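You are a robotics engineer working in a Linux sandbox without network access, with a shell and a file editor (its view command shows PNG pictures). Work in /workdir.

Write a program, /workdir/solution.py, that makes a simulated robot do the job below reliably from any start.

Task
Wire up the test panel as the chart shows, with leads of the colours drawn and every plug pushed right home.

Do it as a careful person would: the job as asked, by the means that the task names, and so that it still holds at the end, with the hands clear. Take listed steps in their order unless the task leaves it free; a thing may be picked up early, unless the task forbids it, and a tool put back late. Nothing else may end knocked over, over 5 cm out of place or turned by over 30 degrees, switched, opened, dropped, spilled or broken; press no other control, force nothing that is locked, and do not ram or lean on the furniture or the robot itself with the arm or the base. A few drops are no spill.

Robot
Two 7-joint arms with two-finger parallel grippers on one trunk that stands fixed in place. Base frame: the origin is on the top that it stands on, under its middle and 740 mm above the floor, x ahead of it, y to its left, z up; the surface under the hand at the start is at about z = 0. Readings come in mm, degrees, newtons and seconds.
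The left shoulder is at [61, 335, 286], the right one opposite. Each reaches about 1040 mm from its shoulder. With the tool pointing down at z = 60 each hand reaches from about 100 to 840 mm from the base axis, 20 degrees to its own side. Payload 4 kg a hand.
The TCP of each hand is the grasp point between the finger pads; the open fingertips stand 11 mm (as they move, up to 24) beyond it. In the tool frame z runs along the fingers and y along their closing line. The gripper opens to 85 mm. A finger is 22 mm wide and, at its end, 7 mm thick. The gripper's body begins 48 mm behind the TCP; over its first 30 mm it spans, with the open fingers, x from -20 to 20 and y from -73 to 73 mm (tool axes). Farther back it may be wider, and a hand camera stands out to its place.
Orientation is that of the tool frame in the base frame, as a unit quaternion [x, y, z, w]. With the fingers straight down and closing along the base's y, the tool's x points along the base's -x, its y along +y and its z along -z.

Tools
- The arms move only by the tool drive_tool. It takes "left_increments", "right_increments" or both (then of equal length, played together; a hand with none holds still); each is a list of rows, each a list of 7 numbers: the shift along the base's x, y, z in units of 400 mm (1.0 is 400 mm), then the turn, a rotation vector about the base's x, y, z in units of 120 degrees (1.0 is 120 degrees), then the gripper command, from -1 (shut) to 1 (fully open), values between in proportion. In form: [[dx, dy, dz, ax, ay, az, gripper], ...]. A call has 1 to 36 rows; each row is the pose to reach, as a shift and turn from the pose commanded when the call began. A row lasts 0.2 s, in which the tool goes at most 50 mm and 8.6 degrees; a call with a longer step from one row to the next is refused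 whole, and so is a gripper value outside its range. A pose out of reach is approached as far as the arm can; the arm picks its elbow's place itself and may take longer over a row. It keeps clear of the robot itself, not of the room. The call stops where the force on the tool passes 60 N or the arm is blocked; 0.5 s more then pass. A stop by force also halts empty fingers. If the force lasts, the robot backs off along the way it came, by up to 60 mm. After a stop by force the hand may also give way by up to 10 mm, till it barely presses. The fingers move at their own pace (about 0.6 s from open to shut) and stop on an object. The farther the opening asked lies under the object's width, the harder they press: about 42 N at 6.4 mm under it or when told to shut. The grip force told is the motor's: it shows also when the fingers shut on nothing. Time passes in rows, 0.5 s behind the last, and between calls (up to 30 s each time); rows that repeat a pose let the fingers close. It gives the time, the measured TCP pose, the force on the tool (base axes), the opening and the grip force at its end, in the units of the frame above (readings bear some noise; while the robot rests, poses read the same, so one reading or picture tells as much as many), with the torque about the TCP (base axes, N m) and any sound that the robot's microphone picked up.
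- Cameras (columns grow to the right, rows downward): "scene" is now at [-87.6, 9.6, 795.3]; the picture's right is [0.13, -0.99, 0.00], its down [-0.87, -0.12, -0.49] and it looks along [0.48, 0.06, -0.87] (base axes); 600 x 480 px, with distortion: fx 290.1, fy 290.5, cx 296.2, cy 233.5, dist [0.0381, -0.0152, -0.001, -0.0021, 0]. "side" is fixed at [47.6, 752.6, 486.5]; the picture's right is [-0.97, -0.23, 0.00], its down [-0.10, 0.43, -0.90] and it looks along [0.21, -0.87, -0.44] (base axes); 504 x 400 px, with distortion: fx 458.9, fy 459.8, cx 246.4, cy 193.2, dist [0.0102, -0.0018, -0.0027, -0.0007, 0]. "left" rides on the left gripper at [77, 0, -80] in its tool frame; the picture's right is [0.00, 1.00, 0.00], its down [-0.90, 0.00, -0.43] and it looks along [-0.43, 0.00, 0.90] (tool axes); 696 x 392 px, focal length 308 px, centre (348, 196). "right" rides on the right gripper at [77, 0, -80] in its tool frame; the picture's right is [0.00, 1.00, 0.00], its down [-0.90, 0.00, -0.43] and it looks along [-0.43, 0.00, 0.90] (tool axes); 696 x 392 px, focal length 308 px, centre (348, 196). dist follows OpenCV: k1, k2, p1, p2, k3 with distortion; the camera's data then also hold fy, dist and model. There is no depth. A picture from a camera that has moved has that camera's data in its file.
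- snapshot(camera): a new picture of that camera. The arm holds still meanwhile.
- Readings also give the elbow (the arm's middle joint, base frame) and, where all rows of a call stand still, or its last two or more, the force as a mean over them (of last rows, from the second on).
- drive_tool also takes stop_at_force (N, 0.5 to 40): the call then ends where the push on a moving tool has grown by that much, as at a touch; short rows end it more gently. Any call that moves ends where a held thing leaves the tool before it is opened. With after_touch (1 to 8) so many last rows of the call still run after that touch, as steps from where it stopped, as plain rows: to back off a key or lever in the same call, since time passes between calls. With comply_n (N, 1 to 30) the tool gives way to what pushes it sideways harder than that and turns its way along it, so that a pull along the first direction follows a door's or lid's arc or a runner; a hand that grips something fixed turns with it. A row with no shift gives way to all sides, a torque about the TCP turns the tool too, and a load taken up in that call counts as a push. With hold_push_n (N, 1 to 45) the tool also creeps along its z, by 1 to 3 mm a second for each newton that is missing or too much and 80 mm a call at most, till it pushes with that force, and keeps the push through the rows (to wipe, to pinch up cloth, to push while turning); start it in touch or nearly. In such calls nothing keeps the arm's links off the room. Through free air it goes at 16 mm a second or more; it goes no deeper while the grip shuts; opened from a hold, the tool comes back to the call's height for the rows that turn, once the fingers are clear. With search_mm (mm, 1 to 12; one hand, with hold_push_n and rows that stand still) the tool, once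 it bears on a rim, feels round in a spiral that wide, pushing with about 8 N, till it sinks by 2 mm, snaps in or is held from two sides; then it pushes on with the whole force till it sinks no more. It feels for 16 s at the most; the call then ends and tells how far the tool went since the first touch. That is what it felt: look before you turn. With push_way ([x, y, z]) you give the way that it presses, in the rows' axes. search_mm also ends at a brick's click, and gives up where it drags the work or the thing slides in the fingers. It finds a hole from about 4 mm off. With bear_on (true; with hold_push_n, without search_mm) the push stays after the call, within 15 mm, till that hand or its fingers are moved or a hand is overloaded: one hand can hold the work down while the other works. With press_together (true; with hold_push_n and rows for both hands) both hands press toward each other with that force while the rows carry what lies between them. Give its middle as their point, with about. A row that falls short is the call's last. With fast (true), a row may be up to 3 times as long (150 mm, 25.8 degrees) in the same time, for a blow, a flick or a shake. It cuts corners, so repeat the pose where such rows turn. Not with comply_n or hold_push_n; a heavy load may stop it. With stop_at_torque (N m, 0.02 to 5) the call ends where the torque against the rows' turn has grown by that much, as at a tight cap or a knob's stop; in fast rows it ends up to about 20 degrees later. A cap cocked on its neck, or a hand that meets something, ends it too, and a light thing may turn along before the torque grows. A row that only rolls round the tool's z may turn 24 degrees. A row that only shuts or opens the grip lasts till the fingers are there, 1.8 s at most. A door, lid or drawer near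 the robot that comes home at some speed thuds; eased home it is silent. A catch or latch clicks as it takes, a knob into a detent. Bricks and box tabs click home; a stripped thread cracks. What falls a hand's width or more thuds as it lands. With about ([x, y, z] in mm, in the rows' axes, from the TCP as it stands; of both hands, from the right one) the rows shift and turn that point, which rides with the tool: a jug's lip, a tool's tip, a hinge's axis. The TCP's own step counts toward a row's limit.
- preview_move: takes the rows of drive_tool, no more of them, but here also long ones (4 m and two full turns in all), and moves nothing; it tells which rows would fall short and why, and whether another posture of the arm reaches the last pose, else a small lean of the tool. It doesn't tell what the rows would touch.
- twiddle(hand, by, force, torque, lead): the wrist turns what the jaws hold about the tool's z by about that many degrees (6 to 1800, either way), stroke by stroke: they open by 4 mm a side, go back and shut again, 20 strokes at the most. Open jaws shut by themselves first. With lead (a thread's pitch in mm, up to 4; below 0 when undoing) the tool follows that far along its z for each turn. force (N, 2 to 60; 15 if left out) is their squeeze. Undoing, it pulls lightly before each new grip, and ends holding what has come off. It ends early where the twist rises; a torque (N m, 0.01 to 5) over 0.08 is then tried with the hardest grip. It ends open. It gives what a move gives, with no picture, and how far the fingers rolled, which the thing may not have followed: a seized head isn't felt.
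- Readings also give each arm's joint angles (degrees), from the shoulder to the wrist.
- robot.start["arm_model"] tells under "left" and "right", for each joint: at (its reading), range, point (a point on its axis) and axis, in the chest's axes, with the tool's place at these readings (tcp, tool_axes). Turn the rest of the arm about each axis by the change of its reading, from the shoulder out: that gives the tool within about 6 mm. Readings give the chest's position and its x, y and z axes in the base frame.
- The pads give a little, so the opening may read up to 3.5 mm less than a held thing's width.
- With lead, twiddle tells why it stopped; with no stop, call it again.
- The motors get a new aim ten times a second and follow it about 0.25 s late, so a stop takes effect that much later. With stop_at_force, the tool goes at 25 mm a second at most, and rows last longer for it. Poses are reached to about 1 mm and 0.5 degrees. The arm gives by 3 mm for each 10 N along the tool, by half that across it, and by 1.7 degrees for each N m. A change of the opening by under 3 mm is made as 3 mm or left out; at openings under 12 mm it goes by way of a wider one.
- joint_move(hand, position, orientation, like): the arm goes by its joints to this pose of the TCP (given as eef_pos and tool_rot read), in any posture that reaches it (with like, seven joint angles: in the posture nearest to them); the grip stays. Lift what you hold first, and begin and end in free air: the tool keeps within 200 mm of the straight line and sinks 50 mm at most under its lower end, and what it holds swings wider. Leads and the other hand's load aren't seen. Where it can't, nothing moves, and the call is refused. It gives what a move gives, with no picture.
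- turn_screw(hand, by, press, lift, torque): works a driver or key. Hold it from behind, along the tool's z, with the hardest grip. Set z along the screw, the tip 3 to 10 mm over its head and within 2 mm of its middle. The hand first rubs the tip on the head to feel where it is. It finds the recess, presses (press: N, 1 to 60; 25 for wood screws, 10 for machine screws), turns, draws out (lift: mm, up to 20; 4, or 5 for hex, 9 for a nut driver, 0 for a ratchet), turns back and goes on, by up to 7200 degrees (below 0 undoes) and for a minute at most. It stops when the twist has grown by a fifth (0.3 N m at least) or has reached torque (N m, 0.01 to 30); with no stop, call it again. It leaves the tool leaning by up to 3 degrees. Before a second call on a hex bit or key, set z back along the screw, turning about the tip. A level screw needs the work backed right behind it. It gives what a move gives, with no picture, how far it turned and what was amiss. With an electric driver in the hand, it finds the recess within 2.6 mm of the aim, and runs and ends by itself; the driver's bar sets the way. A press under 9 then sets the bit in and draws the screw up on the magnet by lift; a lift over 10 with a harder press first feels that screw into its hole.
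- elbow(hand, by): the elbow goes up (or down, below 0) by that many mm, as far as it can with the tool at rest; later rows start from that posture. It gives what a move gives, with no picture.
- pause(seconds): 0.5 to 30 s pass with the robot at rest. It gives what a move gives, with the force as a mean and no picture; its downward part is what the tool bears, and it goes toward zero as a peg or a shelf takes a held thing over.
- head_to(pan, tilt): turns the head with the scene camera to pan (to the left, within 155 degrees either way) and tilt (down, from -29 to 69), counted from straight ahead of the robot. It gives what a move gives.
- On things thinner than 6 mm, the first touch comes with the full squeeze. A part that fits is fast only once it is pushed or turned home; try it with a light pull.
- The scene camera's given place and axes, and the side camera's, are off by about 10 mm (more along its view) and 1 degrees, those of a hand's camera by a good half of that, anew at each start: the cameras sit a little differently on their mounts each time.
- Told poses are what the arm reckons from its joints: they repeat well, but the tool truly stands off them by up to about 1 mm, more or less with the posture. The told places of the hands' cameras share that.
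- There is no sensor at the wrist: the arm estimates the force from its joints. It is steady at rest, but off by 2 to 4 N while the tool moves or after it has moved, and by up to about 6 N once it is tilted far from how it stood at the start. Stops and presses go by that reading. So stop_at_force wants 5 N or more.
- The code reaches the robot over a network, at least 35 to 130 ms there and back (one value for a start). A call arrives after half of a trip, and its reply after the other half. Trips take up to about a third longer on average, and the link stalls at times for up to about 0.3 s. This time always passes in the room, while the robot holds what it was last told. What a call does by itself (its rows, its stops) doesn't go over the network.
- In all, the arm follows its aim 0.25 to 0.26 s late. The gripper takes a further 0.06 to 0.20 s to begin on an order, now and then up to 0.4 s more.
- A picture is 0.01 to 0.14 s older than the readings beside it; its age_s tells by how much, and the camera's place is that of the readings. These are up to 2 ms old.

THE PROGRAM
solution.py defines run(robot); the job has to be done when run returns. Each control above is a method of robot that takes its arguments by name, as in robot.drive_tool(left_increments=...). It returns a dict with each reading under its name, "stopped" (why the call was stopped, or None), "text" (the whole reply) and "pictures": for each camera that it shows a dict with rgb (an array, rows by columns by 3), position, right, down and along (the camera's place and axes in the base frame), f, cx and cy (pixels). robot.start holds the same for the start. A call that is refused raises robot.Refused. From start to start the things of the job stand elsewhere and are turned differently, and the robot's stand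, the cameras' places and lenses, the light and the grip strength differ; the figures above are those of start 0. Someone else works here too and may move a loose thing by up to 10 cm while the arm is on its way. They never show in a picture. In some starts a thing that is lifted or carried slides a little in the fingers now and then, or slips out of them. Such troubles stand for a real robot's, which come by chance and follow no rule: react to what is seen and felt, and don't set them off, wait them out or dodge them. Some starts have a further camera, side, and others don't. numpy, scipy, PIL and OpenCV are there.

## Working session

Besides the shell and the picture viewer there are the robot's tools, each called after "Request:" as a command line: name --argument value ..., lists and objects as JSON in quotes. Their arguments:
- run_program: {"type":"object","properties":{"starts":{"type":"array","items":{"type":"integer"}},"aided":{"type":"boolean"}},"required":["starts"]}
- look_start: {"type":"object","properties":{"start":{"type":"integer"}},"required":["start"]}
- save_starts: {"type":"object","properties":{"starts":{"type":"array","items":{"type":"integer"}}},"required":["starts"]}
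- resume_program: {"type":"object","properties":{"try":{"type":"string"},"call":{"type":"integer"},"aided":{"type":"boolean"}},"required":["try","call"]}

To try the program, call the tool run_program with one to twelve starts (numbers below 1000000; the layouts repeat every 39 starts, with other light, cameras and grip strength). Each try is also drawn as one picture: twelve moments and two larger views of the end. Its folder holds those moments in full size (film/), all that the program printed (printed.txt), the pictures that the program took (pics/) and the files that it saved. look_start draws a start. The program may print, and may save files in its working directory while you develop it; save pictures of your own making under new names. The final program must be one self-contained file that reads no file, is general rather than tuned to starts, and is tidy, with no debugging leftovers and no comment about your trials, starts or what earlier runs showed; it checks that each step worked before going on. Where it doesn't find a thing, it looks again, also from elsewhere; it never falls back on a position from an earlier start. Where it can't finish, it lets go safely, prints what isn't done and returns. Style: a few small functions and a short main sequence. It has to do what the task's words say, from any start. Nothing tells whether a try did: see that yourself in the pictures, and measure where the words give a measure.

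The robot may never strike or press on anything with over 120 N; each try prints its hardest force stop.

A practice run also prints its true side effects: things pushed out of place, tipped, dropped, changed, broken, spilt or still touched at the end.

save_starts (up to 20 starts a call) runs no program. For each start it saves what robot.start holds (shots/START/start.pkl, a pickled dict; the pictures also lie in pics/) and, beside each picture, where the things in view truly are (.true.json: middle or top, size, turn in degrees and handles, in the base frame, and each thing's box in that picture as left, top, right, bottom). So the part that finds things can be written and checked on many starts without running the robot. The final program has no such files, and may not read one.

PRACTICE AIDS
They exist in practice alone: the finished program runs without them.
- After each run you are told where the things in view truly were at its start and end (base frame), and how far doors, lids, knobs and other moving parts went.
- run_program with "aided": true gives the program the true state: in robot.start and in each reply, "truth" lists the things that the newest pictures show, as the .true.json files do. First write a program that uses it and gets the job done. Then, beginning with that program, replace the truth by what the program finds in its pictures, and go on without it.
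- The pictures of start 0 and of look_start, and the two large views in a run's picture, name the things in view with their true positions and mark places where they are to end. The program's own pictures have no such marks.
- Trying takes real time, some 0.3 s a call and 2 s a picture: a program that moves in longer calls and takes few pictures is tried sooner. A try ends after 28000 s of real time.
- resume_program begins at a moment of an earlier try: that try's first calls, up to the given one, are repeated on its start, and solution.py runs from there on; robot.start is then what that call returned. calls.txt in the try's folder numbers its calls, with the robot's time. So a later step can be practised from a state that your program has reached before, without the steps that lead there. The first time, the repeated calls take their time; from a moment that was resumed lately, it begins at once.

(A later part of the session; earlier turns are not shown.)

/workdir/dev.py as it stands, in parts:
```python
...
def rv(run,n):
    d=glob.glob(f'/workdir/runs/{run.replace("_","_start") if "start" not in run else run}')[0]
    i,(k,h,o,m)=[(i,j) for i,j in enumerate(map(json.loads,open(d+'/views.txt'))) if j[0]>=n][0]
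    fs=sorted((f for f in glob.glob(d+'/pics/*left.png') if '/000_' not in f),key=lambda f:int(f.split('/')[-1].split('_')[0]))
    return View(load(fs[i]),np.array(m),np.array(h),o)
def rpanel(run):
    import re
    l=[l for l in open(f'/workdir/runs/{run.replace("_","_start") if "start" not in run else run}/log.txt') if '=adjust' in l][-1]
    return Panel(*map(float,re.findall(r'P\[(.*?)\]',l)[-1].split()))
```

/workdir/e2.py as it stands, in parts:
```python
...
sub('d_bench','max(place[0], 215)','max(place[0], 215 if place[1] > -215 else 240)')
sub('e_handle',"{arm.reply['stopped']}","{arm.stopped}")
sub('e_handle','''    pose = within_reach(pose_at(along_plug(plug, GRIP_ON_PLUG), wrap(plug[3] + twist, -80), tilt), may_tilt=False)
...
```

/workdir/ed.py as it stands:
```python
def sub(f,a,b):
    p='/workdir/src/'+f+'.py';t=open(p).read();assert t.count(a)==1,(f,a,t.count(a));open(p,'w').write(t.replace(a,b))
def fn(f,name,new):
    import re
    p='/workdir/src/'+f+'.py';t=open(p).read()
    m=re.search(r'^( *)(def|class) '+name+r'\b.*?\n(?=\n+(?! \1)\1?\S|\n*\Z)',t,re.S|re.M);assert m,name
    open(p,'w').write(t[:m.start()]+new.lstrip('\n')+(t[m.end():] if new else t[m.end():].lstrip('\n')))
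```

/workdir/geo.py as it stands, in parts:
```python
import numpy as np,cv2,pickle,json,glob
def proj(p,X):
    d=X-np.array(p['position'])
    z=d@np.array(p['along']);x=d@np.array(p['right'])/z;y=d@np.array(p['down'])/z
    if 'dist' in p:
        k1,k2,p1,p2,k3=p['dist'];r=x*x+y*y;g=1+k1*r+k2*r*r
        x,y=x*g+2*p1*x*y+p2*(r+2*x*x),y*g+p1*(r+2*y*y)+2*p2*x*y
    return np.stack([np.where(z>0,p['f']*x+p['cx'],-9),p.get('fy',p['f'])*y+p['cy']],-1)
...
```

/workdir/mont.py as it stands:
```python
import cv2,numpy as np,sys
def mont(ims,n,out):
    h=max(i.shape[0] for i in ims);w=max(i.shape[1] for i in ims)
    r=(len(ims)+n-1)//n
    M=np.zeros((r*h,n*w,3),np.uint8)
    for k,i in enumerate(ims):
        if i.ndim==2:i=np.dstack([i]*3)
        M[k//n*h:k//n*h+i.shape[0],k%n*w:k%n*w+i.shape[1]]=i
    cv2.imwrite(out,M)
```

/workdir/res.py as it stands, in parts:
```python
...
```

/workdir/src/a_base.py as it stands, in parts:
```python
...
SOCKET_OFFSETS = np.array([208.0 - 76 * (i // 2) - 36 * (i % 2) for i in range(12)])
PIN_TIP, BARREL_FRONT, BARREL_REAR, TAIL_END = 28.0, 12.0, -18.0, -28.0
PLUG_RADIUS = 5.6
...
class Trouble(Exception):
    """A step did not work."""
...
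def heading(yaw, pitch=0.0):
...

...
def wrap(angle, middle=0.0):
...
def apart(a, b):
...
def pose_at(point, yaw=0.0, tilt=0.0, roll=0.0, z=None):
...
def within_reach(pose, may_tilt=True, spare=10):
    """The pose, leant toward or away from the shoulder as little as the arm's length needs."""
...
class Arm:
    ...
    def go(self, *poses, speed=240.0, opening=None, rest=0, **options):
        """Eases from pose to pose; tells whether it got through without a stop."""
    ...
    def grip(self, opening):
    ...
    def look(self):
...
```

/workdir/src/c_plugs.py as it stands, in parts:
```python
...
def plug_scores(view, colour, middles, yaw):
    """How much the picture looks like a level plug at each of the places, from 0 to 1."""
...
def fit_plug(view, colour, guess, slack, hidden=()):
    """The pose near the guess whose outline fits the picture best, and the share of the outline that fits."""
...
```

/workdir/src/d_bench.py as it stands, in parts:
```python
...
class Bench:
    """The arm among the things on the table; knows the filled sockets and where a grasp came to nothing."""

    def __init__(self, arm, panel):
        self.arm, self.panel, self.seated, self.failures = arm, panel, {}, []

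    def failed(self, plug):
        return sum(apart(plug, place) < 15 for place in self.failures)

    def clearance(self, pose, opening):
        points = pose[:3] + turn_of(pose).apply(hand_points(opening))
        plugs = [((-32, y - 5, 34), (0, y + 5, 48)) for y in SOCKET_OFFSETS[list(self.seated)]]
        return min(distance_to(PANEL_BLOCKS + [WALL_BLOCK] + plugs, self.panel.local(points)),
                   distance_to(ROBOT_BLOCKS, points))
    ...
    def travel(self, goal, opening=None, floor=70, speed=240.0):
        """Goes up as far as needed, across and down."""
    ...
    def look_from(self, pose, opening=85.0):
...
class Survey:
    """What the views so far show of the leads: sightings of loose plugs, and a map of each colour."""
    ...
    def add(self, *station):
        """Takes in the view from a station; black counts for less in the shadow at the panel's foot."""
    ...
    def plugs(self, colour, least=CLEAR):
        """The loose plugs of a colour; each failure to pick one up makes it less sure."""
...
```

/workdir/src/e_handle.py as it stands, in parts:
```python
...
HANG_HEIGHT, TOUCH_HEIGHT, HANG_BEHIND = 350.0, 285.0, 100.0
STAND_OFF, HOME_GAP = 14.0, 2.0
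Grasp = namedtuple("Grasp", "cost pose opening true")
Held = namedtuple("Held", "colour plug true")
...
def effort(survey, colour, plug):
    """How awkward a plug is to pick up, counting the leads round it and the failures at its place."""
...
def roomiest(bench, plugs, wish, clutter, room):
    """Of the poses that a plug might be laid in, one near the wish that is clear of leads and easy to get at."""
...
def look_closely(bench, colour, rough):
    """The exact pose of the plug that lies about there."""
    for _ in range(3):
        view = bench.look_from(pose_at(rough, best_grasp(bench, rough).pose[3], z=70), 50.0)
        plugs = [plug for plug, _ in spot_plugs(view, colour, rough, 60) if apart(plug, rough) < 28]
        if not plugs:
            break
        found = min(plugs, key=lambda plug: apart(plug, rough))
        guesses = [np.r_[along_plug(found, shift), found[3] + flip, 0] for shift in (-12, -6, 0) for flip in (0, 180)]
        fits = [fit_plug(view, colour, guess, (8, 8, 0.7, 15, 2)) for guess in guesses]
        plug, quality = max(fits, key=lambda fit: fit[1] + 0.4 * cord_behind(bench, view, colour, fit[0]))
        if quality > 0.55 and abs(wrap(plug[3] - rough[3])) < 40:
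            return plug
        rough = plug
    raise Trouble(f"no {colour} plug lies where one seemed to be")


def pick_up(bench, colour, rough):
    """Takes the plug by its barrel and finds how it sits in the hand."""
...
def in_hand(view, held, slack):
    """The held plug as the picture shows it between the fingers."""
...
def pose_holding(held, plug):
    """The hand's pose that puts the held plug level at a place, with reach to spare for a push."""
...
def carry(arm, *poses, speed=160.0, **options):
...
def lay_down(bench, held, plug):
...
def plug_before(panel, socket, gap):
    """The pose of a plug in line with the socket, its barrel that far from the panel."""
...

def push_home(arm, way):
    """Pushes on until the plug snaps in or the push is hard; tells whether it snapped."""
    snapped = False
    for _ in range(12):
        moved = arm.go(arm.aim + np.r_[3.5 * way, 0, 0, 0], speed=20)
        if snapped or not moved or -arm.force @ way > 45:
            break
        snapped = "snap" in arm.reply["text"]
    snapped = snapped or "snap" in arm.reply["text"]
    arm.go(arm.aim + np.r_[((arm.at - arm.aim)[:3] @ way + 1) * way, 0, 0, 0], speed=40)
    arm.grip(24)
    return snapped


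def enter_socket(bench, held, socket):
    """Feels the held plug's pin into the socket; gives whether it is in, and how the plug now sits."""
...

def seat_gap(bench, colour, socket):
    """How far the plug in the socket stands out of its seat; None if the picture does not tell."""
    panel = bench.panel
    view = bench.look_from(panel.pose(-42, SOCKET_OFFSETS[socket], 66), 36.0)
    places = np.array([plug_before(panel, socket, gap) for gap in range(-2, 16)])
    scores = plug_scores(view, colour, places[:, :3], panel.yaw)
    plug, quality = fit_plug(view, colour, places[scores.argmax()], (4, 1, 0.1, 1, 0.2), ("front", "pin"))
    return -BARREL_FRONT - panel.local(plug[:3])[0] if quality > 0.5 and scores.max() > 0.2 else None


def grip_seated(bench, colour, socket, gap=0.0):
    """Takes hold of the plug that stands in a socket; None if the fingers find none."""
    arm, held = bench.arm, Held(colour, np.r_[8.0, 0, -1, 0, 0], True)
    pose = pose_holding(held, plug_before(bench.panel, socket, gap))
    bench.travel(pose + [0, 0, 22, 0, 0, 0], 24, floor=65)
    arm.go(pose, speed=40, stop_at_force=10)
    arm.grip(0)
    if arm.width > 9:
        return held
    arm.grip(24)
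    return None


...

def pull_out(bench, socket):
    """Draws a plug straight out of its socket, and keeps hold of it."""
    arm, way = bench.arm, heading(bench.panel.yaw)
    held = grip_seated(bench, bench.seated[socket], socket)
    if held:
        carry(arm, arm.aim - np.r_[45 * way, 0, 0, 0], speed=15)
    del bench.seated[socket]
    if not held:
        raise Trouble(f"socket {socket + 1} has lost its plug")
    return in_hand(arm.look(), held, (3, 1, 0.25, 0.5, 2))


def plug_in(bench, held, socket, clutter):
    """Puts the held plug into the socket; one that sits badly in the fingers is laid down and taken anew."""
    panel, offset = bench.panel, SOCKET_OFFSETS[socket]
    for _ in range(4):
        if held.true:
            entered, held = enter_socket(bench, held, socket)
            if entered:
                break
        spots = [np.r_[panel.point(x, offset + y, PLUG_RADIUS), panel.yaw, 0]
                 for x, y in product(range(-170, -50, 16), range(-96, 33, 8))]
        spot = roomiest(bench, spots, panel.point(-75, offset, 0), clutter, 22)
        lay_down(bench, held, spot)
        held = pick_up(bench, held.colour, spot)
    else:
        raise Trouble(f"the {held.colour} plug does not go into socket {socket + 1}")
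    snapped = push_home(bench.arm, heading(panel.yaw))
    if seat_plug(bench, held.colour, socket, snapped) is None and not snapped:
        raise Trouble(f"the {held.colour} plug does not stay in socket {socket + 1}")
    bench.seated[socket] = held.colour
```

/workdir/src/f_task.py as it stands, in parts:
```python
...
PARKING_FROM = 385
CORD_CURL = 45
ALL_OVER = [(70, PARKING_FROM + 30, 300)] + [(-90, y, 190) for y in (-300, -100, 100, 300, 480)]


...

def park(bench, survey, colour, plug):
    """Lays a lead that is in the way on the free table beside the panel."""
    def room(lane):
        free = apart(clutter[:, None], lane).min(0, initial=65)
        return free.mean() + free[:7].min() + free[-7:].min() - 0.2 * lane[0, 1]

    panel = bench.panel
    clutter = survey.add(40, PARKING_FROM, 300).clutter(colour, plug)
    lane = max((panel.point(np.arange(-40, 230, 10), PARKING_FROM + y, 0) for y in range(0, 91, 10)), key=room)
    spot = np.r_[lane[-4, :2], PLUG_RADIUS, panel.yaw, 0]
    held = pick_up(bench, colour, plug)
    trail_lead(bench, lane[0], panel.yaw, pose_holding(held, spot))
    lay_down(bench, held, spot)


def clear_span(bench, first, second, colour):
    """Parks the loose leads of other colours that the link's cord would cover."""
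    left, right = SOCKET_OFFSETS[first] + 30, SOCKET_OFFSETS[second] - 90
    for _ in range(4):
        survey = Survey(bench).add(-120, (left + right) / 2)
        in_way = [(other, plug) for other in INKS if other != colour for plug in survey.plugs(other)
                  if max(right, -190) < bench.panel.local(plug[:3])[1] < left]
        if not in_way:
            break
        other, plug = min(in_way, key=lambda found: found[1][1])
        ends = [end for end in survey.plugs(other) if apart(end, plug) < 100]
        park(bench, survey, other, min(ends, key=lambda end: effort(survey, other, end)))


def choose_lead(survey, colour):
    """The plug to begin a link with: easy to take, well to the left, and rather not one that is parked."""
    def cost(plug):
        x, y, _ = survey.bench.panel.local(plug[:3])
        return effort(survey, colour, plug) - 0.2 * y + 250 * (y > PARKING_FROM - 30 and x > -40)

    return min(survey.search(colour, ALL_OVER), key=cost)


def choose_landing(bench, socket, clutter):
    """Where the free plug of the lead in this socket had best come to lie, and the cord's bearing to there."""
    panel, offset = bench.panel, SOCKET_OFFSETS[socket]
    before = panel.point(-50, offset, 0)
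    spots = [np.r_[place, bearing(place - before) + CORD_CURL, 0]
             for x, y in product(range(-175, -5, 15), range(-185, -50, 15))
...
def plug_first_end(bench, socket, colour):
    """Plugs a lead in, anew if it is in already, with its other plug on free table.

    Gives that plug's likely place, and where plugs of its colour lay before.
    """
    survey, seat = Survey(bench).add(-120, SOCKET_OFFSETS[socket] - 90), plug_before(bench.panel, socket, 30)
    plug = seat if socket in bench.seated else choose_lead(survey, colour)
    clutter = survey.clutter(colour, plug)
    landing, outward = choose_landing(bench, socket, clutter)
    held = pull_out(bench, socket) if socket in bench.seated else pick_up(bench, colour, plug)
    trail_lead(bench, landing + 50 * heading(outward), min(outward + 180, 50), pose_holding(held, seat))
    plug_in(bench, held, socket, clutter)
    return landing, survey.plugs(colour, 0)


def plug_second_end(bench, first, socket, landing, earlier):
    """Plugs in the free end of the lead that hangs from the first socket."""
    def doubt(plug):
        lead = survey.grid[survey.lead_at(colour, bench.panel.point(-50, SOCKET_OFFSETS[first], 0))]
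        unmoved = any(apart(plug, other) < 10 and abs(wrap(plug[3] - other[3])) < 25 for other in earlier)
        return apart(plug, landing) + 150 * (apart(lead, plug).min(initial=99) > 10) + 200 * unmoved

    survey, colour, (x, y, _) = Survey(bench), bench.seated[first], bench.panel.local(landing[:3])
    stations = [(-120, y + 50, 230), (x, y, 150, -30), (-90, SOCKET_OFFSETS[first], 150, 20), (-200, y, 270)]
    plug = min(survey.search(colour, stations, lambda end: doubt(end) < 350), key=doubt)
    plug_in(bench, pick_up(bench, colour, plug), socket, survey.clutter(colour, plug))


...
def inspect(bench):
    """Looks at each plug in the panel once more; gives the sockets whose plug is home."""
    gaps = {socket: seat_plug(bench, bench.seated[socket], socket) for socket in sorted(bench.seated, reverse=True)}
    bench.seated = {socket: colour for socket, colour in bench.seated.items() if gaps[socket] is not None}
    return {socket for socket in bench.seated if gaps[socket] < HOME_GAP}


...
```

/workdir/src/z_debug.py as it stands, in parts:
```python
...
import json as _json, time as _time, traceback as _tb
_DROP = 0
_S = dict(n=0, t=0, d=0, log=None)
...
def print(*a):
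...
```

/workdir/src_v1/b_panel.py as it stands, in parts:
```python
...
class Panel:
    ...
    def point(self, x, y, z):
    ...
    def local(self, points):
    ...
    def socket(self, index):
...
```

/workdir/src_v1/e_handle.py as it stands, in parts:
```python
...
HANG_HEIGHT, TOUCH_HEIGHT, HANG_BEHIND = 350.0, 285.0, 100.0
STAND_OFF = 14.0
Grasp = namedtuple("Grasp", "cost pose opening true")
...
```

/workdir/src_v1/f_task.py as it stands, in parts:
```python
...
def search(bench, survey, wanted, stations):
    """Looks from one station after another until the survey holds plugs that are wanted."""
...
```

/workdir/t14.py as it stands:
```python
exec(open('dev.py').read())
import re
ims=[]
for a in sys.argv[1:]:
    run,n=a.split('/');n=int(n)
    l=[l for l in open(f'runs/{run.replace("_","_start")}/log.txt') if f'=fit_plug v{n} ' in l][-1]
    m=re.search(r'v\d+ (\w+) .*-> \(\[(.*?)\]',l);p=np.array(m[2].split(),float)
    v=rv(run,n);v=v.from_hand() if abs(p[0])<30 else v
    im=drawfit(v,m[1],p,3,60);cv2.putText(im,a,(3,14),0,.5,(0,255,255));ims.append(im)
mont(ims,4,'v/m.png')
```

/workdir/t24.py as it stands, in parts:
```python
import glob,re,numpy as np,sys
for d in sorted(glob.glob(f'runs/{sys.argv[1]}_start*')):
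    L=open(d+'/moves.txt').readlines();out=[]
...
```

```bash
cd /workdir && cp -r src src_v2 && python - <<'EOF'
from ed import *
sub('e_handle','if quality > 0.55 and abs','if quality > 0.6 and abs')
sub('e_handle','STAND_OFF, HOME_GAP = 14.0, 2.0','STAND_OFF = 14.0')
fn('e_handle','seat_gap','''
def seat_gap(bench, socket):
    """How far the plug in the socket stands out of its seat; None if the picture does not tell."""
    panel, colour = bench.panel, bench.seated[socket]
    view = bench.look_from(panel.pose(-42, SOCKET_OFFSETS[socket], 66), 36.0)
    places = np.array([plug_before(panel, socket, gap) for gap in range(-2, 16)])
    scores = plug_scores(view, colour, places[:, :3], panel.yaw)
    plug, quality = fit_plug(view, colour, places[scores.argmax()], (4, 1, 0.1, 1, 0.2), ("front", "pin"))
    return -BARREL_FRONT - panel.local(plug[:3])[0] if quality > 0.5 and scores.max() > 0.2 else None
''')
fn('e_handle','grip_seated','''
def grip_seated(bench, socket, gap=0.0, tilt=0.0):
    """Takes hold of the plug that stands in a socket."""
    arm, plug = bench.arm, plug_before(bench.panel, socket, gap)
    tilt = min(tilt, max(within_reach(pose_at(plug, plug[3], tilt))[4], 0))
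    held = Held(bench.seated[socket], np.r_[8 * heading(0, -tilt) - [0, 0, 1], 0, -tilt], True)
    pose = pose_holding(held, plug)
    bench.travel(pose + [0, 0, 22, 0, 0, 0], 24, floor=65)
    arm.go(pose, speed=40, stop_at_force=10)
    arm.grip(0)
    if arm.width < 9:
        del bench.seated[socket]
        arm.grip(24)
        raise Trouble(f"socket {socket + 1} has lost its plug")
    return held
''')
fn('e_handle','seat_plug','''
def seat_plug(bench, socket, snapped=True):
    """Tells whether the plug is home; if in doubt pushes it again, leaning so that the wrist can push harder."""
    for pushes in range(3):
        gap = seat_gap(bench, socket)
        home = snapped and pushes > 0 if gap is None else gap < (2.0 if snapped else 0.8)
        if home or pushes == 2:
            return home
        grip_seated(bench, socket, gap or 0.0, tilt=30)
        snapped = push_home(bench.arm, heading(bench.panel.yaw)) or snapped
''')
fn('e_handle','pull_out','''
def pull_out(bench, socket):
    """Draws a plug straight out of its socket, and keeps hold of it."""
    arm, held = bench.arm, grip_seated(bench, socket)
    carry(arm, arm.aim - np.r_[45 * heading(bench.panel.yaw), 0, 0, 0], speed=15)
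    del bench.seated[socket]
    return in_hand(arm.look(), held, (3, 1, 0.25, 0.5, 2))
''')
fn('e_handle','plug_in','''
def plug_in(bench, held, socket, clutter):
    """Pushes the held plug home in the socket; if that does not work, lays it down and takes it anew."""
    panel, offset = bench.panel, SOCKET_OFFSETS[socket]
    for _ in range(4):
        entered, held = enter_socket(bench, held, socket) if held.true else (False, held)
        if entered:
            bench.seated[socket] = held.colour
            if seat_plug(bench, socket, push_home(bench.arm, heading(panel.yaw))):
                return
            held = pull_out(bench, socket)
        spots = [np.r_[panel.point(x, offset + y, PLUG_RADIUS), panel.yaw, 0]
                 for x, y in product(range(-170, -50, 16), range(-96, 33, 8))]
        spot = roomiest(bench, spots, panel.point(-75, offset, 0), clutter, 22)
        lay_down(bench, held, spot)
        held = pick_up(bench, held.colour, spot)
    raise Trouble(f"the {held.colour} plug does not go home in socket {socket + 1}")
''')

sub('f_task','''ALL_OVER = [(70, PARKING_FROM + 30, 300)] + [(-90, y, 190) for y in (-300, -100, 100, 300, 480)]
''','''ALL_OVER = [(-90, y, 190) for y in (-300, -100, 100, 300, 480)]
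''')
sub('f_task','''def park(bench''','''def left_end(survey, colour, plug):
    """Of a lead's two plugs that lie side by side, rather the left one: the cord will then hang untwisted."""
    ends = [end for end in survey.plugs(colour, 0.1) if apart(end, plug) < 100 and abs(wrap(end[3] - plug[3])) < 45]
    return min(ends, key=lambda end: effort(survey, colour, end) - 0.7 * end[:3] @ heading(plug[3] + 90))


def park(bench''')
sub('f_task','''        ends = [end for end in survey.plugs(other) if apart(end, plug) < 100]
        park(bench, survey, other, min(ends, key=lambda end: effort(survey, other, end)))
''','''        park(bench, survey, other, left_end(survey, other, plug))
''')
fn('f_task','choose_lead','''
def choose_lead(survey, colour):
    """The plug to begin a link with: easy to take and well to the left; else the far one of a parked lead."""
    def parked(plug):
        return survey.bench.panel.local(plug[:3])[1] > PARKING_FROM - 30

    def cost(plug):
        x, y, _ = survey.bench.panel.local(plug[:3])
        return effort(survey, colour, plug) + (220 - 0.2 * x if parked(plug) else -0.2 * y)

    if all(map(parked, survey.plugs(colour))):
        survey.add(70, PARKING_FROM + 30, 300)
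    return left_end(survey, colour, min(survey.search(colour, ALL_OVER), key=cost))
''')
EOF
grep -n "def inspect" -A22 src/f_task.py
```

```text
184:def inspect(bench):
185-    """Looks at each plug in the panel once more; gives the sockets whose plug is home."""
186-    gaps = {socket: seat_plug(bench, bench.seated[socket], socket) for socket in sorted(bench.seated, reverse=True)}
187-    bench.seated = {socket: colour for socket, colour in bench.seated.items() if gaps[socket] is not None}
188-    return {socket for socket in bench.seated if gaps[socket] < HOME_GAP}
189-
190-
191-def wire_all(bench, links):
192-    """Wires the links and checks them, in a few rounds; gives those that are not done."""
193-    for _ in range(3):
194-        for link in links:
195-            wire(bench, *link)
196-        home = persist(inspect, bench) or set()
197-        undone = [link for link in links if not home.issuperset(link[:2])]
198-        if not undone:
199-            break
200-    return undone
201-
202-
203-def run(robot):
204-    arm = Arm(robot)
205-    try:
206-        stow_right_arm(robot)
```

```bash
cd /workdir && python - <<'EOF'
from ed import *
sub('d_bench','''    """The arm among the things on the table; knows the filled sockets and where a grasp came to nothing."""

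    def __init__(self, arm, panel):
        self.arm, self.panel, self.seated, self.failures = arm, panel, {}, []
''','''    """The arm among the things on the table, and what has been done so far."""

    def __init__(self, arm, panel):
        self.arm, self.panel = arm, panel
        self.seated = {}  # the colour in each filled socket
        self.snapped = {}  # whether its plug was heard to snap in
        self.failures = []  # the places where a grasp came to nothing
''')
fn('e_handle','seat_plug','''
def is_home(bench, socket):
    """Looks whether the plug is home; in doubt pushes it again, leaning so that the wrist can push harder."""
    for pushes in range(3):
        gap, snapped = seat_gap(bench, socket), bench.snapped[socket]
        home = (snapped and pushes > 0) if gap is None else gap < (2.0 if snapped else 0.8)
        if home or pushes == 2:
            break
        grip_seated(bench, socket, gap or 0.0, tilt=30)
        bench.snapped[socket] |= push_home(bench)
    return home
''')
sub('e_handle','''def push_home(arm, way):
    """Pushes on until the plug snaps in or the push is hard; tells whether it snapped."""
    snapped = False
''','''def push_home(bench):
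    """Pushes on until the plug snaps in or the push is hard, and lets go; tells whether it snapped."""
    arm, way, snapped = bench.arm, heading(bench.panel.yaw), False
''')
sub('e_handle','''            bench.seated[socket] = held.colour
            if seat_plug(bench, socket, push_home(bench.arm, heading(panel.yaw))):
''','''            bench.seated[socket], bench.snapped[socket] = held.colour, push_home(bench)
            if is_home(bench, socket):
''')
fn('f_task','inspect','''
def inspect(bench):
    """Looks at each plug in the panel once more; gives the sockets whose plug is home."""
    return {socket for socket in sorted(bench.seated, reverse=True) if is_home(bench, socket)}
''')
sub('f_task','''    survey, colour, (x, y, _) = Survey(bench), bench.seated[first], bench.panel.local(landing[:3])
''','''    if socket in bench.seated:
        return
    survey, colour, (x, y, _) = Survey(bench), bench.seated[first], bench.panel.local(landing[:3])
''')
EOF
grep -n "seat_plug\|HOME_GAP" src/*.py
awk '$1>=325 && $1<=358' runs/014_start47/log.txt | cut -c1-150
python res.py 014_start47 <<'EOF'
bench.seated={0:'red',1:'red',2:'red',4:'red',3:'black',6:'black',5:'yellow'};bench.snapped={k:k!=5 for k in bench.seated}
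print(is_home(bench,5))
for s in (0,6):
    grip_seated(bench,s,0,30);print(push_home(bench),seat_gap(bench,s))
EOF
```

```text
325 558s   =fit_plug v325 yellow [401.6 -347.4 5.6 -30.0 0.0] (8 8 0.70 15 2) -> ([402.2 -347.7 5.7 -27.9 -1.0] 0.99)
325 558s   =fit_plug v325 yellow [396.4 -344.4 5.6 150.0 0.0] (8 8 0.70 15 2) -> ([395.8 -344.1 5.7 153.2 -1.1] 0.65)
328 561s   =fit_plug v328 yellow [402.2 -347.7 5.7 -27.9 -1.0] (4 4 0.50 8 3) -> ([402.2 -347.8 5.6 -27.9 -0.4] 1.00)
331 564s   =fit_plug v331 yellow [5.8 0.0 -2.4 0.0 -4.2] (3 1 0.25 0.50 2) -> ([6.2 0.5 -2.4 -0.1 -4.2] 0.52)
331 564s  =pick_up -> (yellow [6.2 0.5 -2.4 -0.1 -4.2] True)
331 564s  >trail_lead  [309.8 -231.9 5.6] 50 [376.7 -29.8 43.9 0.1 4.2 0.0]
334 589s  >enter_socket  (yellow [6.2 0.5 -2.4 -0.1 -4.2] True) 5
337 592s   =fit_plug v337 yellow [6.2 0.5 -2.4 -0.1 -4.2] (0.40 1 3 0.50 6) -> ([6.1 0.6 -1.8 0.5 -4.2] 0.61)
337 592s   =socket_shift v337 P[425.1 -49.2 0.0] 5 -> [0.0 0.0 0.0]
339 595s  =enter_socket -> (True (yellow [6.2 0.5 -2.4 -0.1 -4.2] True))
353 611s  =push_home  [1.0 0.0 0.0] -> False
357 614s   =fit_plug v357 yellow [413.1 -29.2 42.0 0.0 0.0] (4 1 0.10 1 0.20) (front pin) -> ([411.2 -29.2 42.0 0.4 0.0] 1.00)
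357 614s  =seat_gap  yellow 5 -> 1.82
357 614s  >grip_seated  yellow 5 1.82
```

Request:
resume_program --try "014_start47" --call 353

```text
start 47: the program crashed; ended at 611 s after 0 calls; force stops 0; side effects: tp black1 lead is still touched; picture: runs/016_start47/film.png
truly, at the start (base frame, mm): red patch lead middle [370.0, 345.0, 3.0]; red banana plug middle [468.0, 312.0, 6.0], turned -125.0 degrees; red banana plug middle [434.0, 264.0, 6.0], turned -125.0 degrees; red patch lead middle [216.0, -128.0, 3.0]; red banana plug middle [305.0, -77.0, 6.0], turned -77.0 degrees; red banana plug middle [318.0, -133.0, 6.0], turned -77.0 degrees; yellow patch lead middle [301.0, -328.0, 3.0]; yellow banana plug middle [402.0, -348.0, 6.0], turned -118.0 degrees; yellow banana plug middle [375.0, -399.0, 6.0], turned -118.0 degrees; yellow patch lead middle [250.0, 6.0, 3.0]; yellow banana plug middle [350.0, 30.0, 6.0], turned -93.0 degrees; yellow banana plug middle [347.0, -28.0, 6.0], turned -93.0 degrees; blue patch lead middle [268.0, 132.0, 3.0]; blue banana plug middle [364.0, 169.0, 6.0], turned -85.0 degrees; blue banana plug middle [368.0, 111.0, 6.0], turned -85.0 degrees; black patch lead middle [293.0, -170.0, 3.0]
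truly, at the end (base frame, mm): red patch lead middle [329.0, 125.0, 21.0]; red banana plug middle [413.0, 82.0, 42.0], turned -90.0 degrees; red banana plug middle [413.0, 158.0, 42.0], turned -90.0 degrees; red patch lead middle [320.0, 65.0, 22.0]; red banana plug middle [413.0, 122.0, 42.0], turned -90.0 degrees; red banana plug middle [413.0, 6.0, 42.0], turned -90.0 degrees; yellow patch lead middle [295.0, -64.0, 11.0]; yellow banana plug middle [411.0, -30.0, 42.0], turned -90.0 degrees; yellow banana plug middle [332.0, -182.0, 6.0], turned -143.0 degrees; yellow patch lead middle [518.0, 382.0, 18.0]; yellow banana plug middle [407.0, 419.0, 6.0], turned -104.0 degrees; yellow banana plug middle [614.0, 430.0, 6.0], turned 99.0 degrees; blue patch lead middle [294.0, 267.0, 3.0]; blue banana plug middle [310.0, 380.0, 6.0], turned -23.0 degrees; blue banana plug middle [405.0, 295.0, 7.0], turned -61.0 degrees; black patch lead middle [388.0, -15.0, 46.0]
Traceback (most recent call last):
  File "solution.py", line 1149, in run
    t = _time.process_time(); _S['rng'] = np.random.default_rng(int(robot.start['pictures']['left']['rgb'].sum()))
                                                                    ~~~~~~~~~~~~~~~~~~~~~~~^^^^^^^^
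KeyError: 'left'
```

```bash
cd /workdir && sed -i "s/int(robot.start\['pictures'\]\['left'\]\['rgb'\].sum())/int(abs(sum(robot.start['left_eef_pos'])*10)) + _SEED/; s/^_DROP = 0$/_DROP = 0\n_SEED = 0/" src/z_debug.py && python res.py 014_start47 <<'EOF'
bench.seated={0:'red',1:'red',2:'red',4:'red',3:'black',6:'black',5:'yellow'};bench.snapped={k:k!=5 for k in bench.seated}
print(str(is_home(bench,5)))
for s in (0,6):
    grip_seated(bench,s,0,30);print(str(push_home(bench)),seat_gap(bench,s))
EOF
```

```text
(no output)
```

Request:
resume_program --try "014_start47" --call 353

```text
start 47: the program ran to its end; ended at 687 s after 67 calls; force stops 0; side effects: none; picture: runs/017_start47/film.png
truly, at the start (base frame, mm): red patch lead middle [370.0, 345.0, 3.0]; red banana plug middle [468.0, 312.0, 6.0], turned -125.0 degrees; red banana plug middle [434.0, 264.0, 6.0], turned -125.0 degrees; red patch lead middle [216.0, -128.0, 3.0]; red banana plug middle [305.0, -77.0, 6.0], turned -77.0 degrees; red banana plug middle [318.0, -133.0, 6.0], turned -77.0 degrees; yellow patch lead middle [301.0, -328.0, 3.0]; yellow banana plug middle [402.0, -348.0, 6.0], turned -118.0 degrees; yellow banana plug middle [375.0, -399.0, 6.0], turned -118.0 degrees; yellow patch lead middle [250.0, 6.0, 3.0]; yellow banana plug middle [350.0, 30.0, 6.0], turned -93.0 degrees; yellow banana plug middle [347.0, -28.0, 6.0], turned -93.0 degrees; blue patch lead middle [268.0, 132.0, 3.0]; blue banana plug middle [364.0, 169.0, 6.0], turned -85.0 degrees; blue banana plug middle [368.0, 111.0, 6.0], turned -85.0 degrees; black patch lead middle [293.0, -170.0, 3.0]
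truly, at the end (base frame, mm): red patch lead middle [329.0, 125.0, 20.0]; red banana plug middle [413.0, 82.0, 42.0], turned -90.0 degrees; red banana plug middle [413.0, 158.0, 42.0], turned -90.0 degrees; red patch lead middle [320.0, 65.0, 22.0]; red banana plug middle [413.0, 122.0, 42.0], turned -90.0 degrees; red banana plug middle [413.0, 6.0, 42.0], turned -90.0 degrees; yellow patch lead middle [295.0, -62.0, 12.0]; yellow banana plug middle [410.0, -30.0, 42.0], turned -90.0 degrees; yellow banana plug middle [332.0, -182.0, 6.0], turned -143.0 degrees; yellow patch lead middle [518.0, 382.0, 18.0]; yellow banana plug middle [407.0, 419.0, 6.0], turned -104.0 degrees; blue patch lead middle [294.0, 267.0, 3.0]; blue banana plug middle [310.0, 380.0, 6.0], turned -23.0 degrees; blue banana plug middle [405.0, 295.0, 7.0], turned -61.0 degrees; black patch lead middle [385.0, -21.0, 38.0]; black banana plug middle [413.0, -70.0, 42.0], turned -91.0 degrees
True
False -0.06052668135714612
False 0.24064765932718046
end 67 686.7 1
```

```bash
cd /workdir && cut -c1-160 runs/017_start47/log.txt; cut -c1-140 runs/017_start47/moves.txt | head -70
```

```text
5 616s  =fit_plug v5 yellow [413.1 -29.2 42.0 0.0 0.0] (4 1 0.10 1 0.20) (front pin) -> ([411.3 -29.3 42.0 0.5 0.0] 0.97)
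5 616s =seat_gap  5 -> 1.83
5 616s >grip_seated  5 1.83
10 623s =grip_seated -> (yellow [6.9 0.0 -5.0 0.0 -30.0] True)
17 630s  STOP : the held thing left the tool; the commanded p [-3.8 1.0 -0.4]
19 632s =push_home  -> True
23 636s  =fit_plug v23 yellow [411.1 -29.2 42.0 0.0 0.0] (4 1 0.10 1 0.20) (front pin) -> ([411.2 -29.3 42.0 0.1 -0.0] 0.97)
23 636s =seat_gap  5 -> 1.94
23 636s >grip_seated  0 0 30
28 644s =grip_seated -> (red [6.9 0.0 -5.0 0.0 -30.0] True)
40 656s =push_home  -> False
44 660s  =fit_plug v44 red [415.1 158.8 42.0 0.0 0.0] (4 1 0.10 1 0.20) (front pin) -> ([413.2 158.8 42.0 0.1 0.0] 1.00)
44 660s =seat_gap  0 -> -0.06
44 660s >grip_seated  6 0 30
49 668s =grip_seated -> (black [6.9 0.0 -5.0 0.0 -30.0] True)
63 683s =push_home  -> False
67 687s  =fit_plug v67 black [415.1 -69.2 42.0 0.0 0.0] (4 1 0.10 1 0.20) (front pin) -> ([412.9 -69.2 42.0 0.5 0.0] 0.88)
67 687s =seat_gap  6 -> 0.24
1 612s [406.4 -29.8 42.6 0.1 3.2 0.3] F [0.2 -1.5 -0.5] w 24.40 q 16 56 -57 95 -122 -60 -93
2 613s [407.5 -29.5 92.4 0.1 4.2 0.2] F [1.3 0.1 -0.3] w 24.40 q 15 52 -60 94 -127 -64 -90
3 614s [384.7 -28.9 91.9 0.2 1.4 -0.1] F [0.4 0.4 0.7] w 36.30 q 14 52 -61 95 -129 -64 -90
4 616s [383.7 -29.2 68.1 0.1 1.4 -0.1] F [1.5 -0.4 0.6] w 36.30 q 15 54 -60 96 -126 -62 -92
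6 616s [384.9 -28.8 87.5 0.2 1.1 -0.2] F [0.5 0.6 -2.1] w 36.30 q 14 52 -62 95 -128 -64 -91
7 618s [404.3 -29.2 87.4 0.3 31.1 -0.6] F [1.3 -0.4 -1.4] w 24.40 q 34 43 -44 114 -99 -57 -130
8 619s [403.5 -28.7 66.7 0.1 31.0 -0.3] F [-1.4 -0.1 -0.2] w 24.40 q 35 45 -44 115 -96 -57 -134
9 621s [404.4 -29.1 45.2 0.1 31.1 -0.4] F [0.1 -1.4 -0.3] w 24.40 q 36 48 -42 115 -92 -56 -137
10 623s [403.3 -28.8 45.0 0.1 31.0 -0.3] F [-2.6 0.4 -0.4] w 11.30 q 36 48 -42 115 -92 -56 -137
11 624s [403.4 -28.8 45.0 -0.1 30.7 -0.2] F [-7.8 1.6 1.1] w 11.30 q 36 48 -42 115 -92 -56 -137
12 624s [403.4 -28.9 44.9 -0.3 30.4 -0.2] F [-12.7 2.8 2.2] w 11.30 q 36 48 -42 115 -93 -56 -136
13 625s [403.6 -29.3 44.7 -0.4 30.0 -0.1] F [-18.1 2.8 1.9] w 11.30 q 35 48 -42 114 -93 -56 -135
14 626s [403.7 -29.4 44.5 -0.5 29.7 0.0] F [-23.0 4.9 2.7] w 11.30 q 35 48 -42 114 -94 -56 -134
15 627s [404.2 -29.4 43.9 -0.6 29.4 0.0] F [-28.4 6.9 5.5] w 11.30 q 35 48 -42 114 -94 -55 -134
16 628s [404.6 -29.6 43.3 -0.8 29.0 0.2] F [-32.5 8.1 6.1] w 11.30 q 34 48 -42 114 -94 -55 -133
17 630s [407.6 -28.9 43.0 -0.7 29.0 0.3] F [-3.8 1.0 -0.4] w 11.50 q 34 48 -42 114 -95 -55 -133 heard: snap stopped in row 2 (left hand): th
18 631s [407.6 -28.8 43.0 -0.7 29.0 0.3] F [-5.5 1.0 0.0] w 11.50 q 34 48 -42 114 -95 -55 -133
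19 632s [407.5 -28.8 42.9 -0.7 29.0 0.3] F [-1.1 -0.4 -0.6] w 24.40 q 34 48 -42 114 -94 -55 -133
20 633s [409.1 -28.9 90.1 -0.5 29.0 0.1] F [-0.2 -0.4 -0.3] w 24.40 q 32 42 -45 112 -102 -56 -124
21 635s [383.8 -30.3 89.4 0.1 -0.1 0.0] F [1.7 -0.5 -0.2] w 36.30 q 15 52 -59 94 -132 -64 -88
22 636s [383.6 -29.4 65.5 0.1 -0.1 0.0] F [2.9 0.1 0.9] w 36.30 q 16 53 -58 95 -130 -61 -89
24 637s [383.8 -29.4 85.4 0.1 -0.1 -0.1] F [1.7 0.6 0.1] w 36.30 q 15 52 -59 94 -132 -63 -88
25 639s [404.7 158.8 85.0 0.0 29.9 0.3] F [0.5 -1.4 -0.3] w 24.40 q 12 30 -42 140 -81 -42 -140
26 640s [405.7 158.5 64.8 -0.1 29.9 0.5] F [0.2 -0.1 -1.0] w 24.40 q 13 35 -41 141 -75 -45 -146
27 642s [405.7 158.3 42.5 -0.0 29.9 0.6] F [0.0 0.5 -1.0] w 24.40 q 15 40 -40 142 -69 -49 -152
28 644s [405.6 158.2 42.4 -0.1 29.9 0.5] F [-0.2 0.2 -1.0] w 11.50 q 15 40 -40 142 -69 -49 -152
29 644s [405.6 158.2 42.6 -0.2 29.7 0.6] F [-5.7 0.8 1.2] w 11.50 q 14 40 -40 142 -69 -48 -151
30 645s [405.6 158.2 42.5 -0.3 29.2 0.7] F [-13.2 1.1 3.4] w 11.50 q 14 40 -40 141 -70 -47 -150
31 646s [405.7 158.2 42.4 -0.4 29.0 0.7] F [-19.0 1.3 5.4] w 11.50 q 14 40 -40 141 -70 -47 -149
32 647s [405.7 158.2 42.5 -0.7 28.5 0.8] F [-25.9 0.9 7.6] w 11.50 q 13 39 -40 141 -70 -46 -148
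33 648s [405.6 158.1 42.4 -0.8 28.1 0.7] F [-31.3 1.6 9.3] w 11.50 q 13 39 -40 141 -71 -45 -147
34 649s [405.9 158.1 42.3 -0.8 27.8 0.8] F [-35.4 2.2 10.7] w 11.50 q 13 39 -40 140 -71 -44 -147
35 650s [408.2 158.3 41.9 -0.8 27.7 0.8] F [-37.4 2.6 12.3] w 11.50 q 12 39 -40 140 -72 -45 -145
36 651s [412.4 158.4 42.0 -0.8 27.7 0.7] F [-36.3 2.9 11.1] w 11.50 q 12 39 -40 139 -72 -44 -145
37 652s [412.9 158.3 42.0 -0.8 27.5 0.8] F [-40.6 3.0 12.6] w 11.50 q 12 39 -40 139 -72 -44 -144
38 653s [413.0 158.3 42.1 -0.8 27.2 0.8] F [-46.5 5.8 18.6] w 11.50 q 11 39 -40 139 -73 -43 -143
39 655s [413.2 158.3 41.7 -0.2 29.5 0.6] F [-3.2 1.7 0.6] w 11.50 q 13 40 -40 140 -69 -47 -149
40 656s [413.1 158.8 42.3 -0.2 29.7 0.6] F [-3.5 2.7 0.1] w 23.90 q 13 40 -40 141 -69 -48 -150
41 657s [415.0 158.7 90.0 -0.0 30.0 0.6] F [-0.4 -0.9 -1.2] w 23.90 q 11 29 -41 138 -82 -40 -136
42 659s [383.9 157.4 89.9 -0.2 0.1 -0.3] F [-0.1 -1.2 -1.4] w 36.10 q -15 42 -64 117 -131 -53 -76
43 660s [383.8 158.7 65.7 -0.3 0.1 -0.2] F [0.8 -0.9 -1.7] w 36.10 q -12 44 -61 118 -128 -50 -79
45 661s [383.8 158.2 85.3 -0.2 0.2 -0.2] F [1.0 0.4 -1.9] w 36.10 q -14 42 -63 117 -131 -52 -76
46 664s [405.1 -70.1 84.2 -0.2 30.1 -0.1] F [0.6 -1.1 -0.1] w 23.90 q 38 45 -42 106 -103 -58 -125
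47 665s [405.2 -69.8 64.8 -0.2 30.1 -0.2] F [0.7 -1.6 0.3] w 23.90 q 39 47 -41 107 -100 -57 -128
48 666s [405.5 -69.8 43.4 -0.2 30.1 -0.1] F [0.1 -1.2 0.4] w 23.90 q 40 49 -39 107 -98 -56 -131
49 668s [405.4 -69.7 43.3 -0.2 30.1 -0.1] F [-0.1 -1.1 0.2] w 11.50 q 40 49 -39 107 -98 -56 -131
50 669s [405.4 -69.8 43.4 -0.3 29.9 -0.0] F [-5.1 0.7 1.9] w 11.50 q 40 49 -39 107 -98 -56 -131
51 670s [405.4 -69.8 43.5 -0.3 29.7 0.1] F [-12.2 3.4 5.2] w 11.50 q 40 49 -39 107 -98 -56 -130
52 670s [405.5 -69.8 43.5 -0.4 29.5 0.1] F [-16.5 3.4 6.2] w 11.50 q 40 49 -39 107 -98 -56 -130
53 672s [405.5 -69.9 43.5 -0.6 29.1 0.2] F [-23.0 5.7 8.2] w 11.50 q 40 49 -39 107 -99 -56 -129
54 672s [405.6 -69.9 43.4 -0.7 28.8 0.3] F [-27.9 7.2 9.9] w 11.50 q 39 49 -40 106 -99 -56 -128
55 673s [405.5 -70.1 43.2 -0.8 28.2 0.4] F [-33.6 9.4 11.7] w 11.50 q 39 49 -40 106 -100 -55 -127
56 674s [405.7 -70.1 43.0 -0.8 27.8 0.4] F [-36.6 8.7 11.0] w 11.50 q 39 49 -40 106 -100 -55 -127
57 675s [406.2 -69.8 42.7 -0.5 27.4 0.2] F [-38.1 7.8 12.3] w 11.50 q 38 49 -40 106 -101 -55 -126
58 676s [406.4 -69.8 42.4 -0.4 27.0 0.3] F [-39.7 7.1 14.0] w 11.30 q 38 49 -40 105 -102 -55 -126
59 677s [406.5 -69.8 42.4 -0.1 26.6 0.2] F [-40.4 5.7 15.7] w 11.30 q 38 50 -41 105 -102 -55 -125
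60 678s [406.9 -69.8 42.1 0.3 26.1 0.2] F [-42.7 4.8 17.9] w 11.30 q 37 50 -41 105 -102 -55 -124
61 679s [407.4 -70.0 41.7 0.4 25.7 0.1] F [-44.0 4.0 19.6] w 11.30 q 37 50 -41 104 -103 -55 -124
62 681s [407.3 -70.0 41.6 0.1 29.2 -0.3] F [-2.7 0.1 0.3] w 11.30 q 40 50 -39 107 -98 -56 -130
63 683s [409.1 -69.9 42.7 0.1 30.2 -0.3] F [0.0 -0.6 -0.2] w 24.40 q 40 50 -39 107 -97 -56 -131
64 684s [409.2 -69.3 89.8 -0.1 30.2 -0.2] F [0.1 -0.1 -0.3] w 24.40 q 38 45 -43 106 -103 -58 -124
65 686s [384.2 -70.4 90.2 0.1 -0.1 -0.3] F [1.7 -0.5 -1.3] w 36.30 q 21 53 -57 87 -133 -66 -87
66 687s [383.8 -69.5 65.7 0.1 -0.0 -0.2] F [1.6 0.7 -0.6] w 36.10 q 21 55 -56 89 -131 -63 -89
```

```bash
cd /workdir && cat > t25.py <<'EOF'
exec(open('dev.py').read())
import re
for d in sorted(glob.glob(f'runs/{sys.argv[1]}_start*')):
    L=open(d+'/log.txt').readlines();V={j[0]:j for j in map(json.loads,open(d+'/views.txt'))} if len(L)>9 else {}
    out=[]
    for l in L:
        m=re.match(r'(\d+) \S+ +=seat_gap +(?:[a-z]+ )?(\d+) -> (\S+)',l)
        if m:out.append('%s:%s(%d)'%(m[2],m[3][:-1],V[int(m[1])][1][5]))
    if out:print(d[5:].replace('start',''),rpanel(d[5:]).origin[:2].round(),*out[-12:][::2])
EOF
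python t25.py '01[24]'
```

```text
012_12 [375. -50.] 11:0.0(0) 9:-0.3(0) 7:-0.2(0) 5:-0.2(0) 3:-0.3(0) 1:-0.3(0)
012_19 [375. -50.] 11:0.7(0) 9:0.3(0) 7:-0.6(0) 5:-0.4(0) 3:-0.6(0) 1:-0.7(0)
012_20 [375.  51.] 11:-0.6(0) 9:-0.0(0) 7:-0.4(0) 5:-0.7(0) 3:-0.4(0) 1:-0.6(0)
012_29 [425. -50.] 11:-0.2(0) 9:0.9(0) 7:-0.6(0) 5:-0.4(0) 3:-0.5(0) 1:-0.7(0)
012_36 [425.  -0.] 11:-0.1(0) 9:-0.4(0) 7:-0.3(0) 5:-0.1(0) 3:-0.5(0) 1:-0.5(0)
012_47 [425. -49.] 0:-0.8(0) 10:-0.9(0) 8:-0.4(0) 5:-0.5(0) 3:-0.6(0) 1:-0.6(0)
012_54 [ 425. -100.] 11:0.1(-1) 9:1.3(0) 7:-0.2(0) 5:-0.5(0) 3:-0.5(0) 1:-0.4(0)
012_61 [ 425. -100.] 11:-0.1(0) 9:-0.7(0) 7:-0.5(0) 5:-0.7(0) 3:-0.3(0) 1:-0.6(0)
012_69 [274. -50.] 11:-0.4(0) 9:0.9(0) 7:0.8(0) 5:-0.4(0) 3:-0.6(0) 1:-0.5(0)
014_17 [425.  50.] 11:0.1(0) 9:-0.1(0) 7:-0.5(0) 5:-0.4(0) 3:-0.9(0) 1:-0.6(0)
014_18 [425.  50.] 11:-0.3(0) 9:-0.4(0) 7:-0.7(0) 5:-0.8(0) 3:-0.9(0) 1:-0.9(0)
014_2 [325.   1.] 11:-0.3(0) 9:-0.4(0) 7:-0.1(0) 5:-0.5(0) 3:-0.3(0) 1:-0.6(0)
014_4 [375.   1.] 11:0.0(0) 9:1.2(0) 7:-0.2(0) 5:-0.2(0) 3:-0.4(0) 1:-0.4(0)
014_47 [425. -49.] 11:-0.1(0) 9:-0.3(0) 7:-0.5(0) 5:1.5(0) 3:0.0(0) 1:-0.5(0)
014_5 [375.   0.] 11:-0.2(0) 9:-0.4(0) 7:-0.7(0) 5:-0.6(0) 3:-0.6(0) 1:-0.6(0)
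014_68 [426. -50.] 11:0.1(0) 9:-0.1(0) 7:-0.1(0) 5:-0.3(0) 3:-0.4(0) 1:-0.5(0)
014_69 [275. -49.] 11:-0.5(0) 9:-0.3(0) 7:-0.8(0) 5:-0.5(0) 3:-0.8(0) 1:-0.5(0)
```

```bash
cd /workdir && grep -B1 "seat_gap" runs/01[24]_start*/log.txt | grep -B1 -E "seat_gap.*-> (0\.[7-9]|1\.[0-3])" | grep fit_plug | sed -E 's/runs.//; s/.log.txt.*fit_plug//; s/\[[^]]*\] \(4.*pin\)//'; rm -f v/m.png; python t14.py 012_54/416 012_54/418 014_4/488 012_69/412 012_69/416 012_29/424 012_19/394 014_47/357
```

```text
012_start12 v333 blue  -> ([362.4 -222.0 42.0 -0.0 0.0] 0.97)
012_start19 v394 yellow  -> ([362.4 -257.7 42.0 0.3 0.0] 0.97)
012_start29 v424 yellow  -> ([412.3 -181.4 42.0 0.0 0.0] 0.97)
012_start54 v414 blue  -> ([412.5 -271.5 42.0 -0.5 0.0] 0.94)
012_start54 v416 yellow  -> ([411.9 -231.5 42.0 -0.2 0.0] 0.94)
012_start54 v418 yellow  -> ([411.9 -195.5 42.0 -0.1 0.0] 0.99)
012_start69 v412 yellow  -> ([261.7 -181.4 42.0 -0.1 0.0] 0.97)
012_start69 v416 blue  -> ([261.7 -105.6 42.0 -0.3 0.0] 0.97)
014_start4 v488 yellow  -> ([362.0 -131.2 42.0 -0.3 0.0] 0.94)
014_start69 v592 yellow  -> ([261.4 -181.1 42.0 0.4 0.0] 0.92)
```

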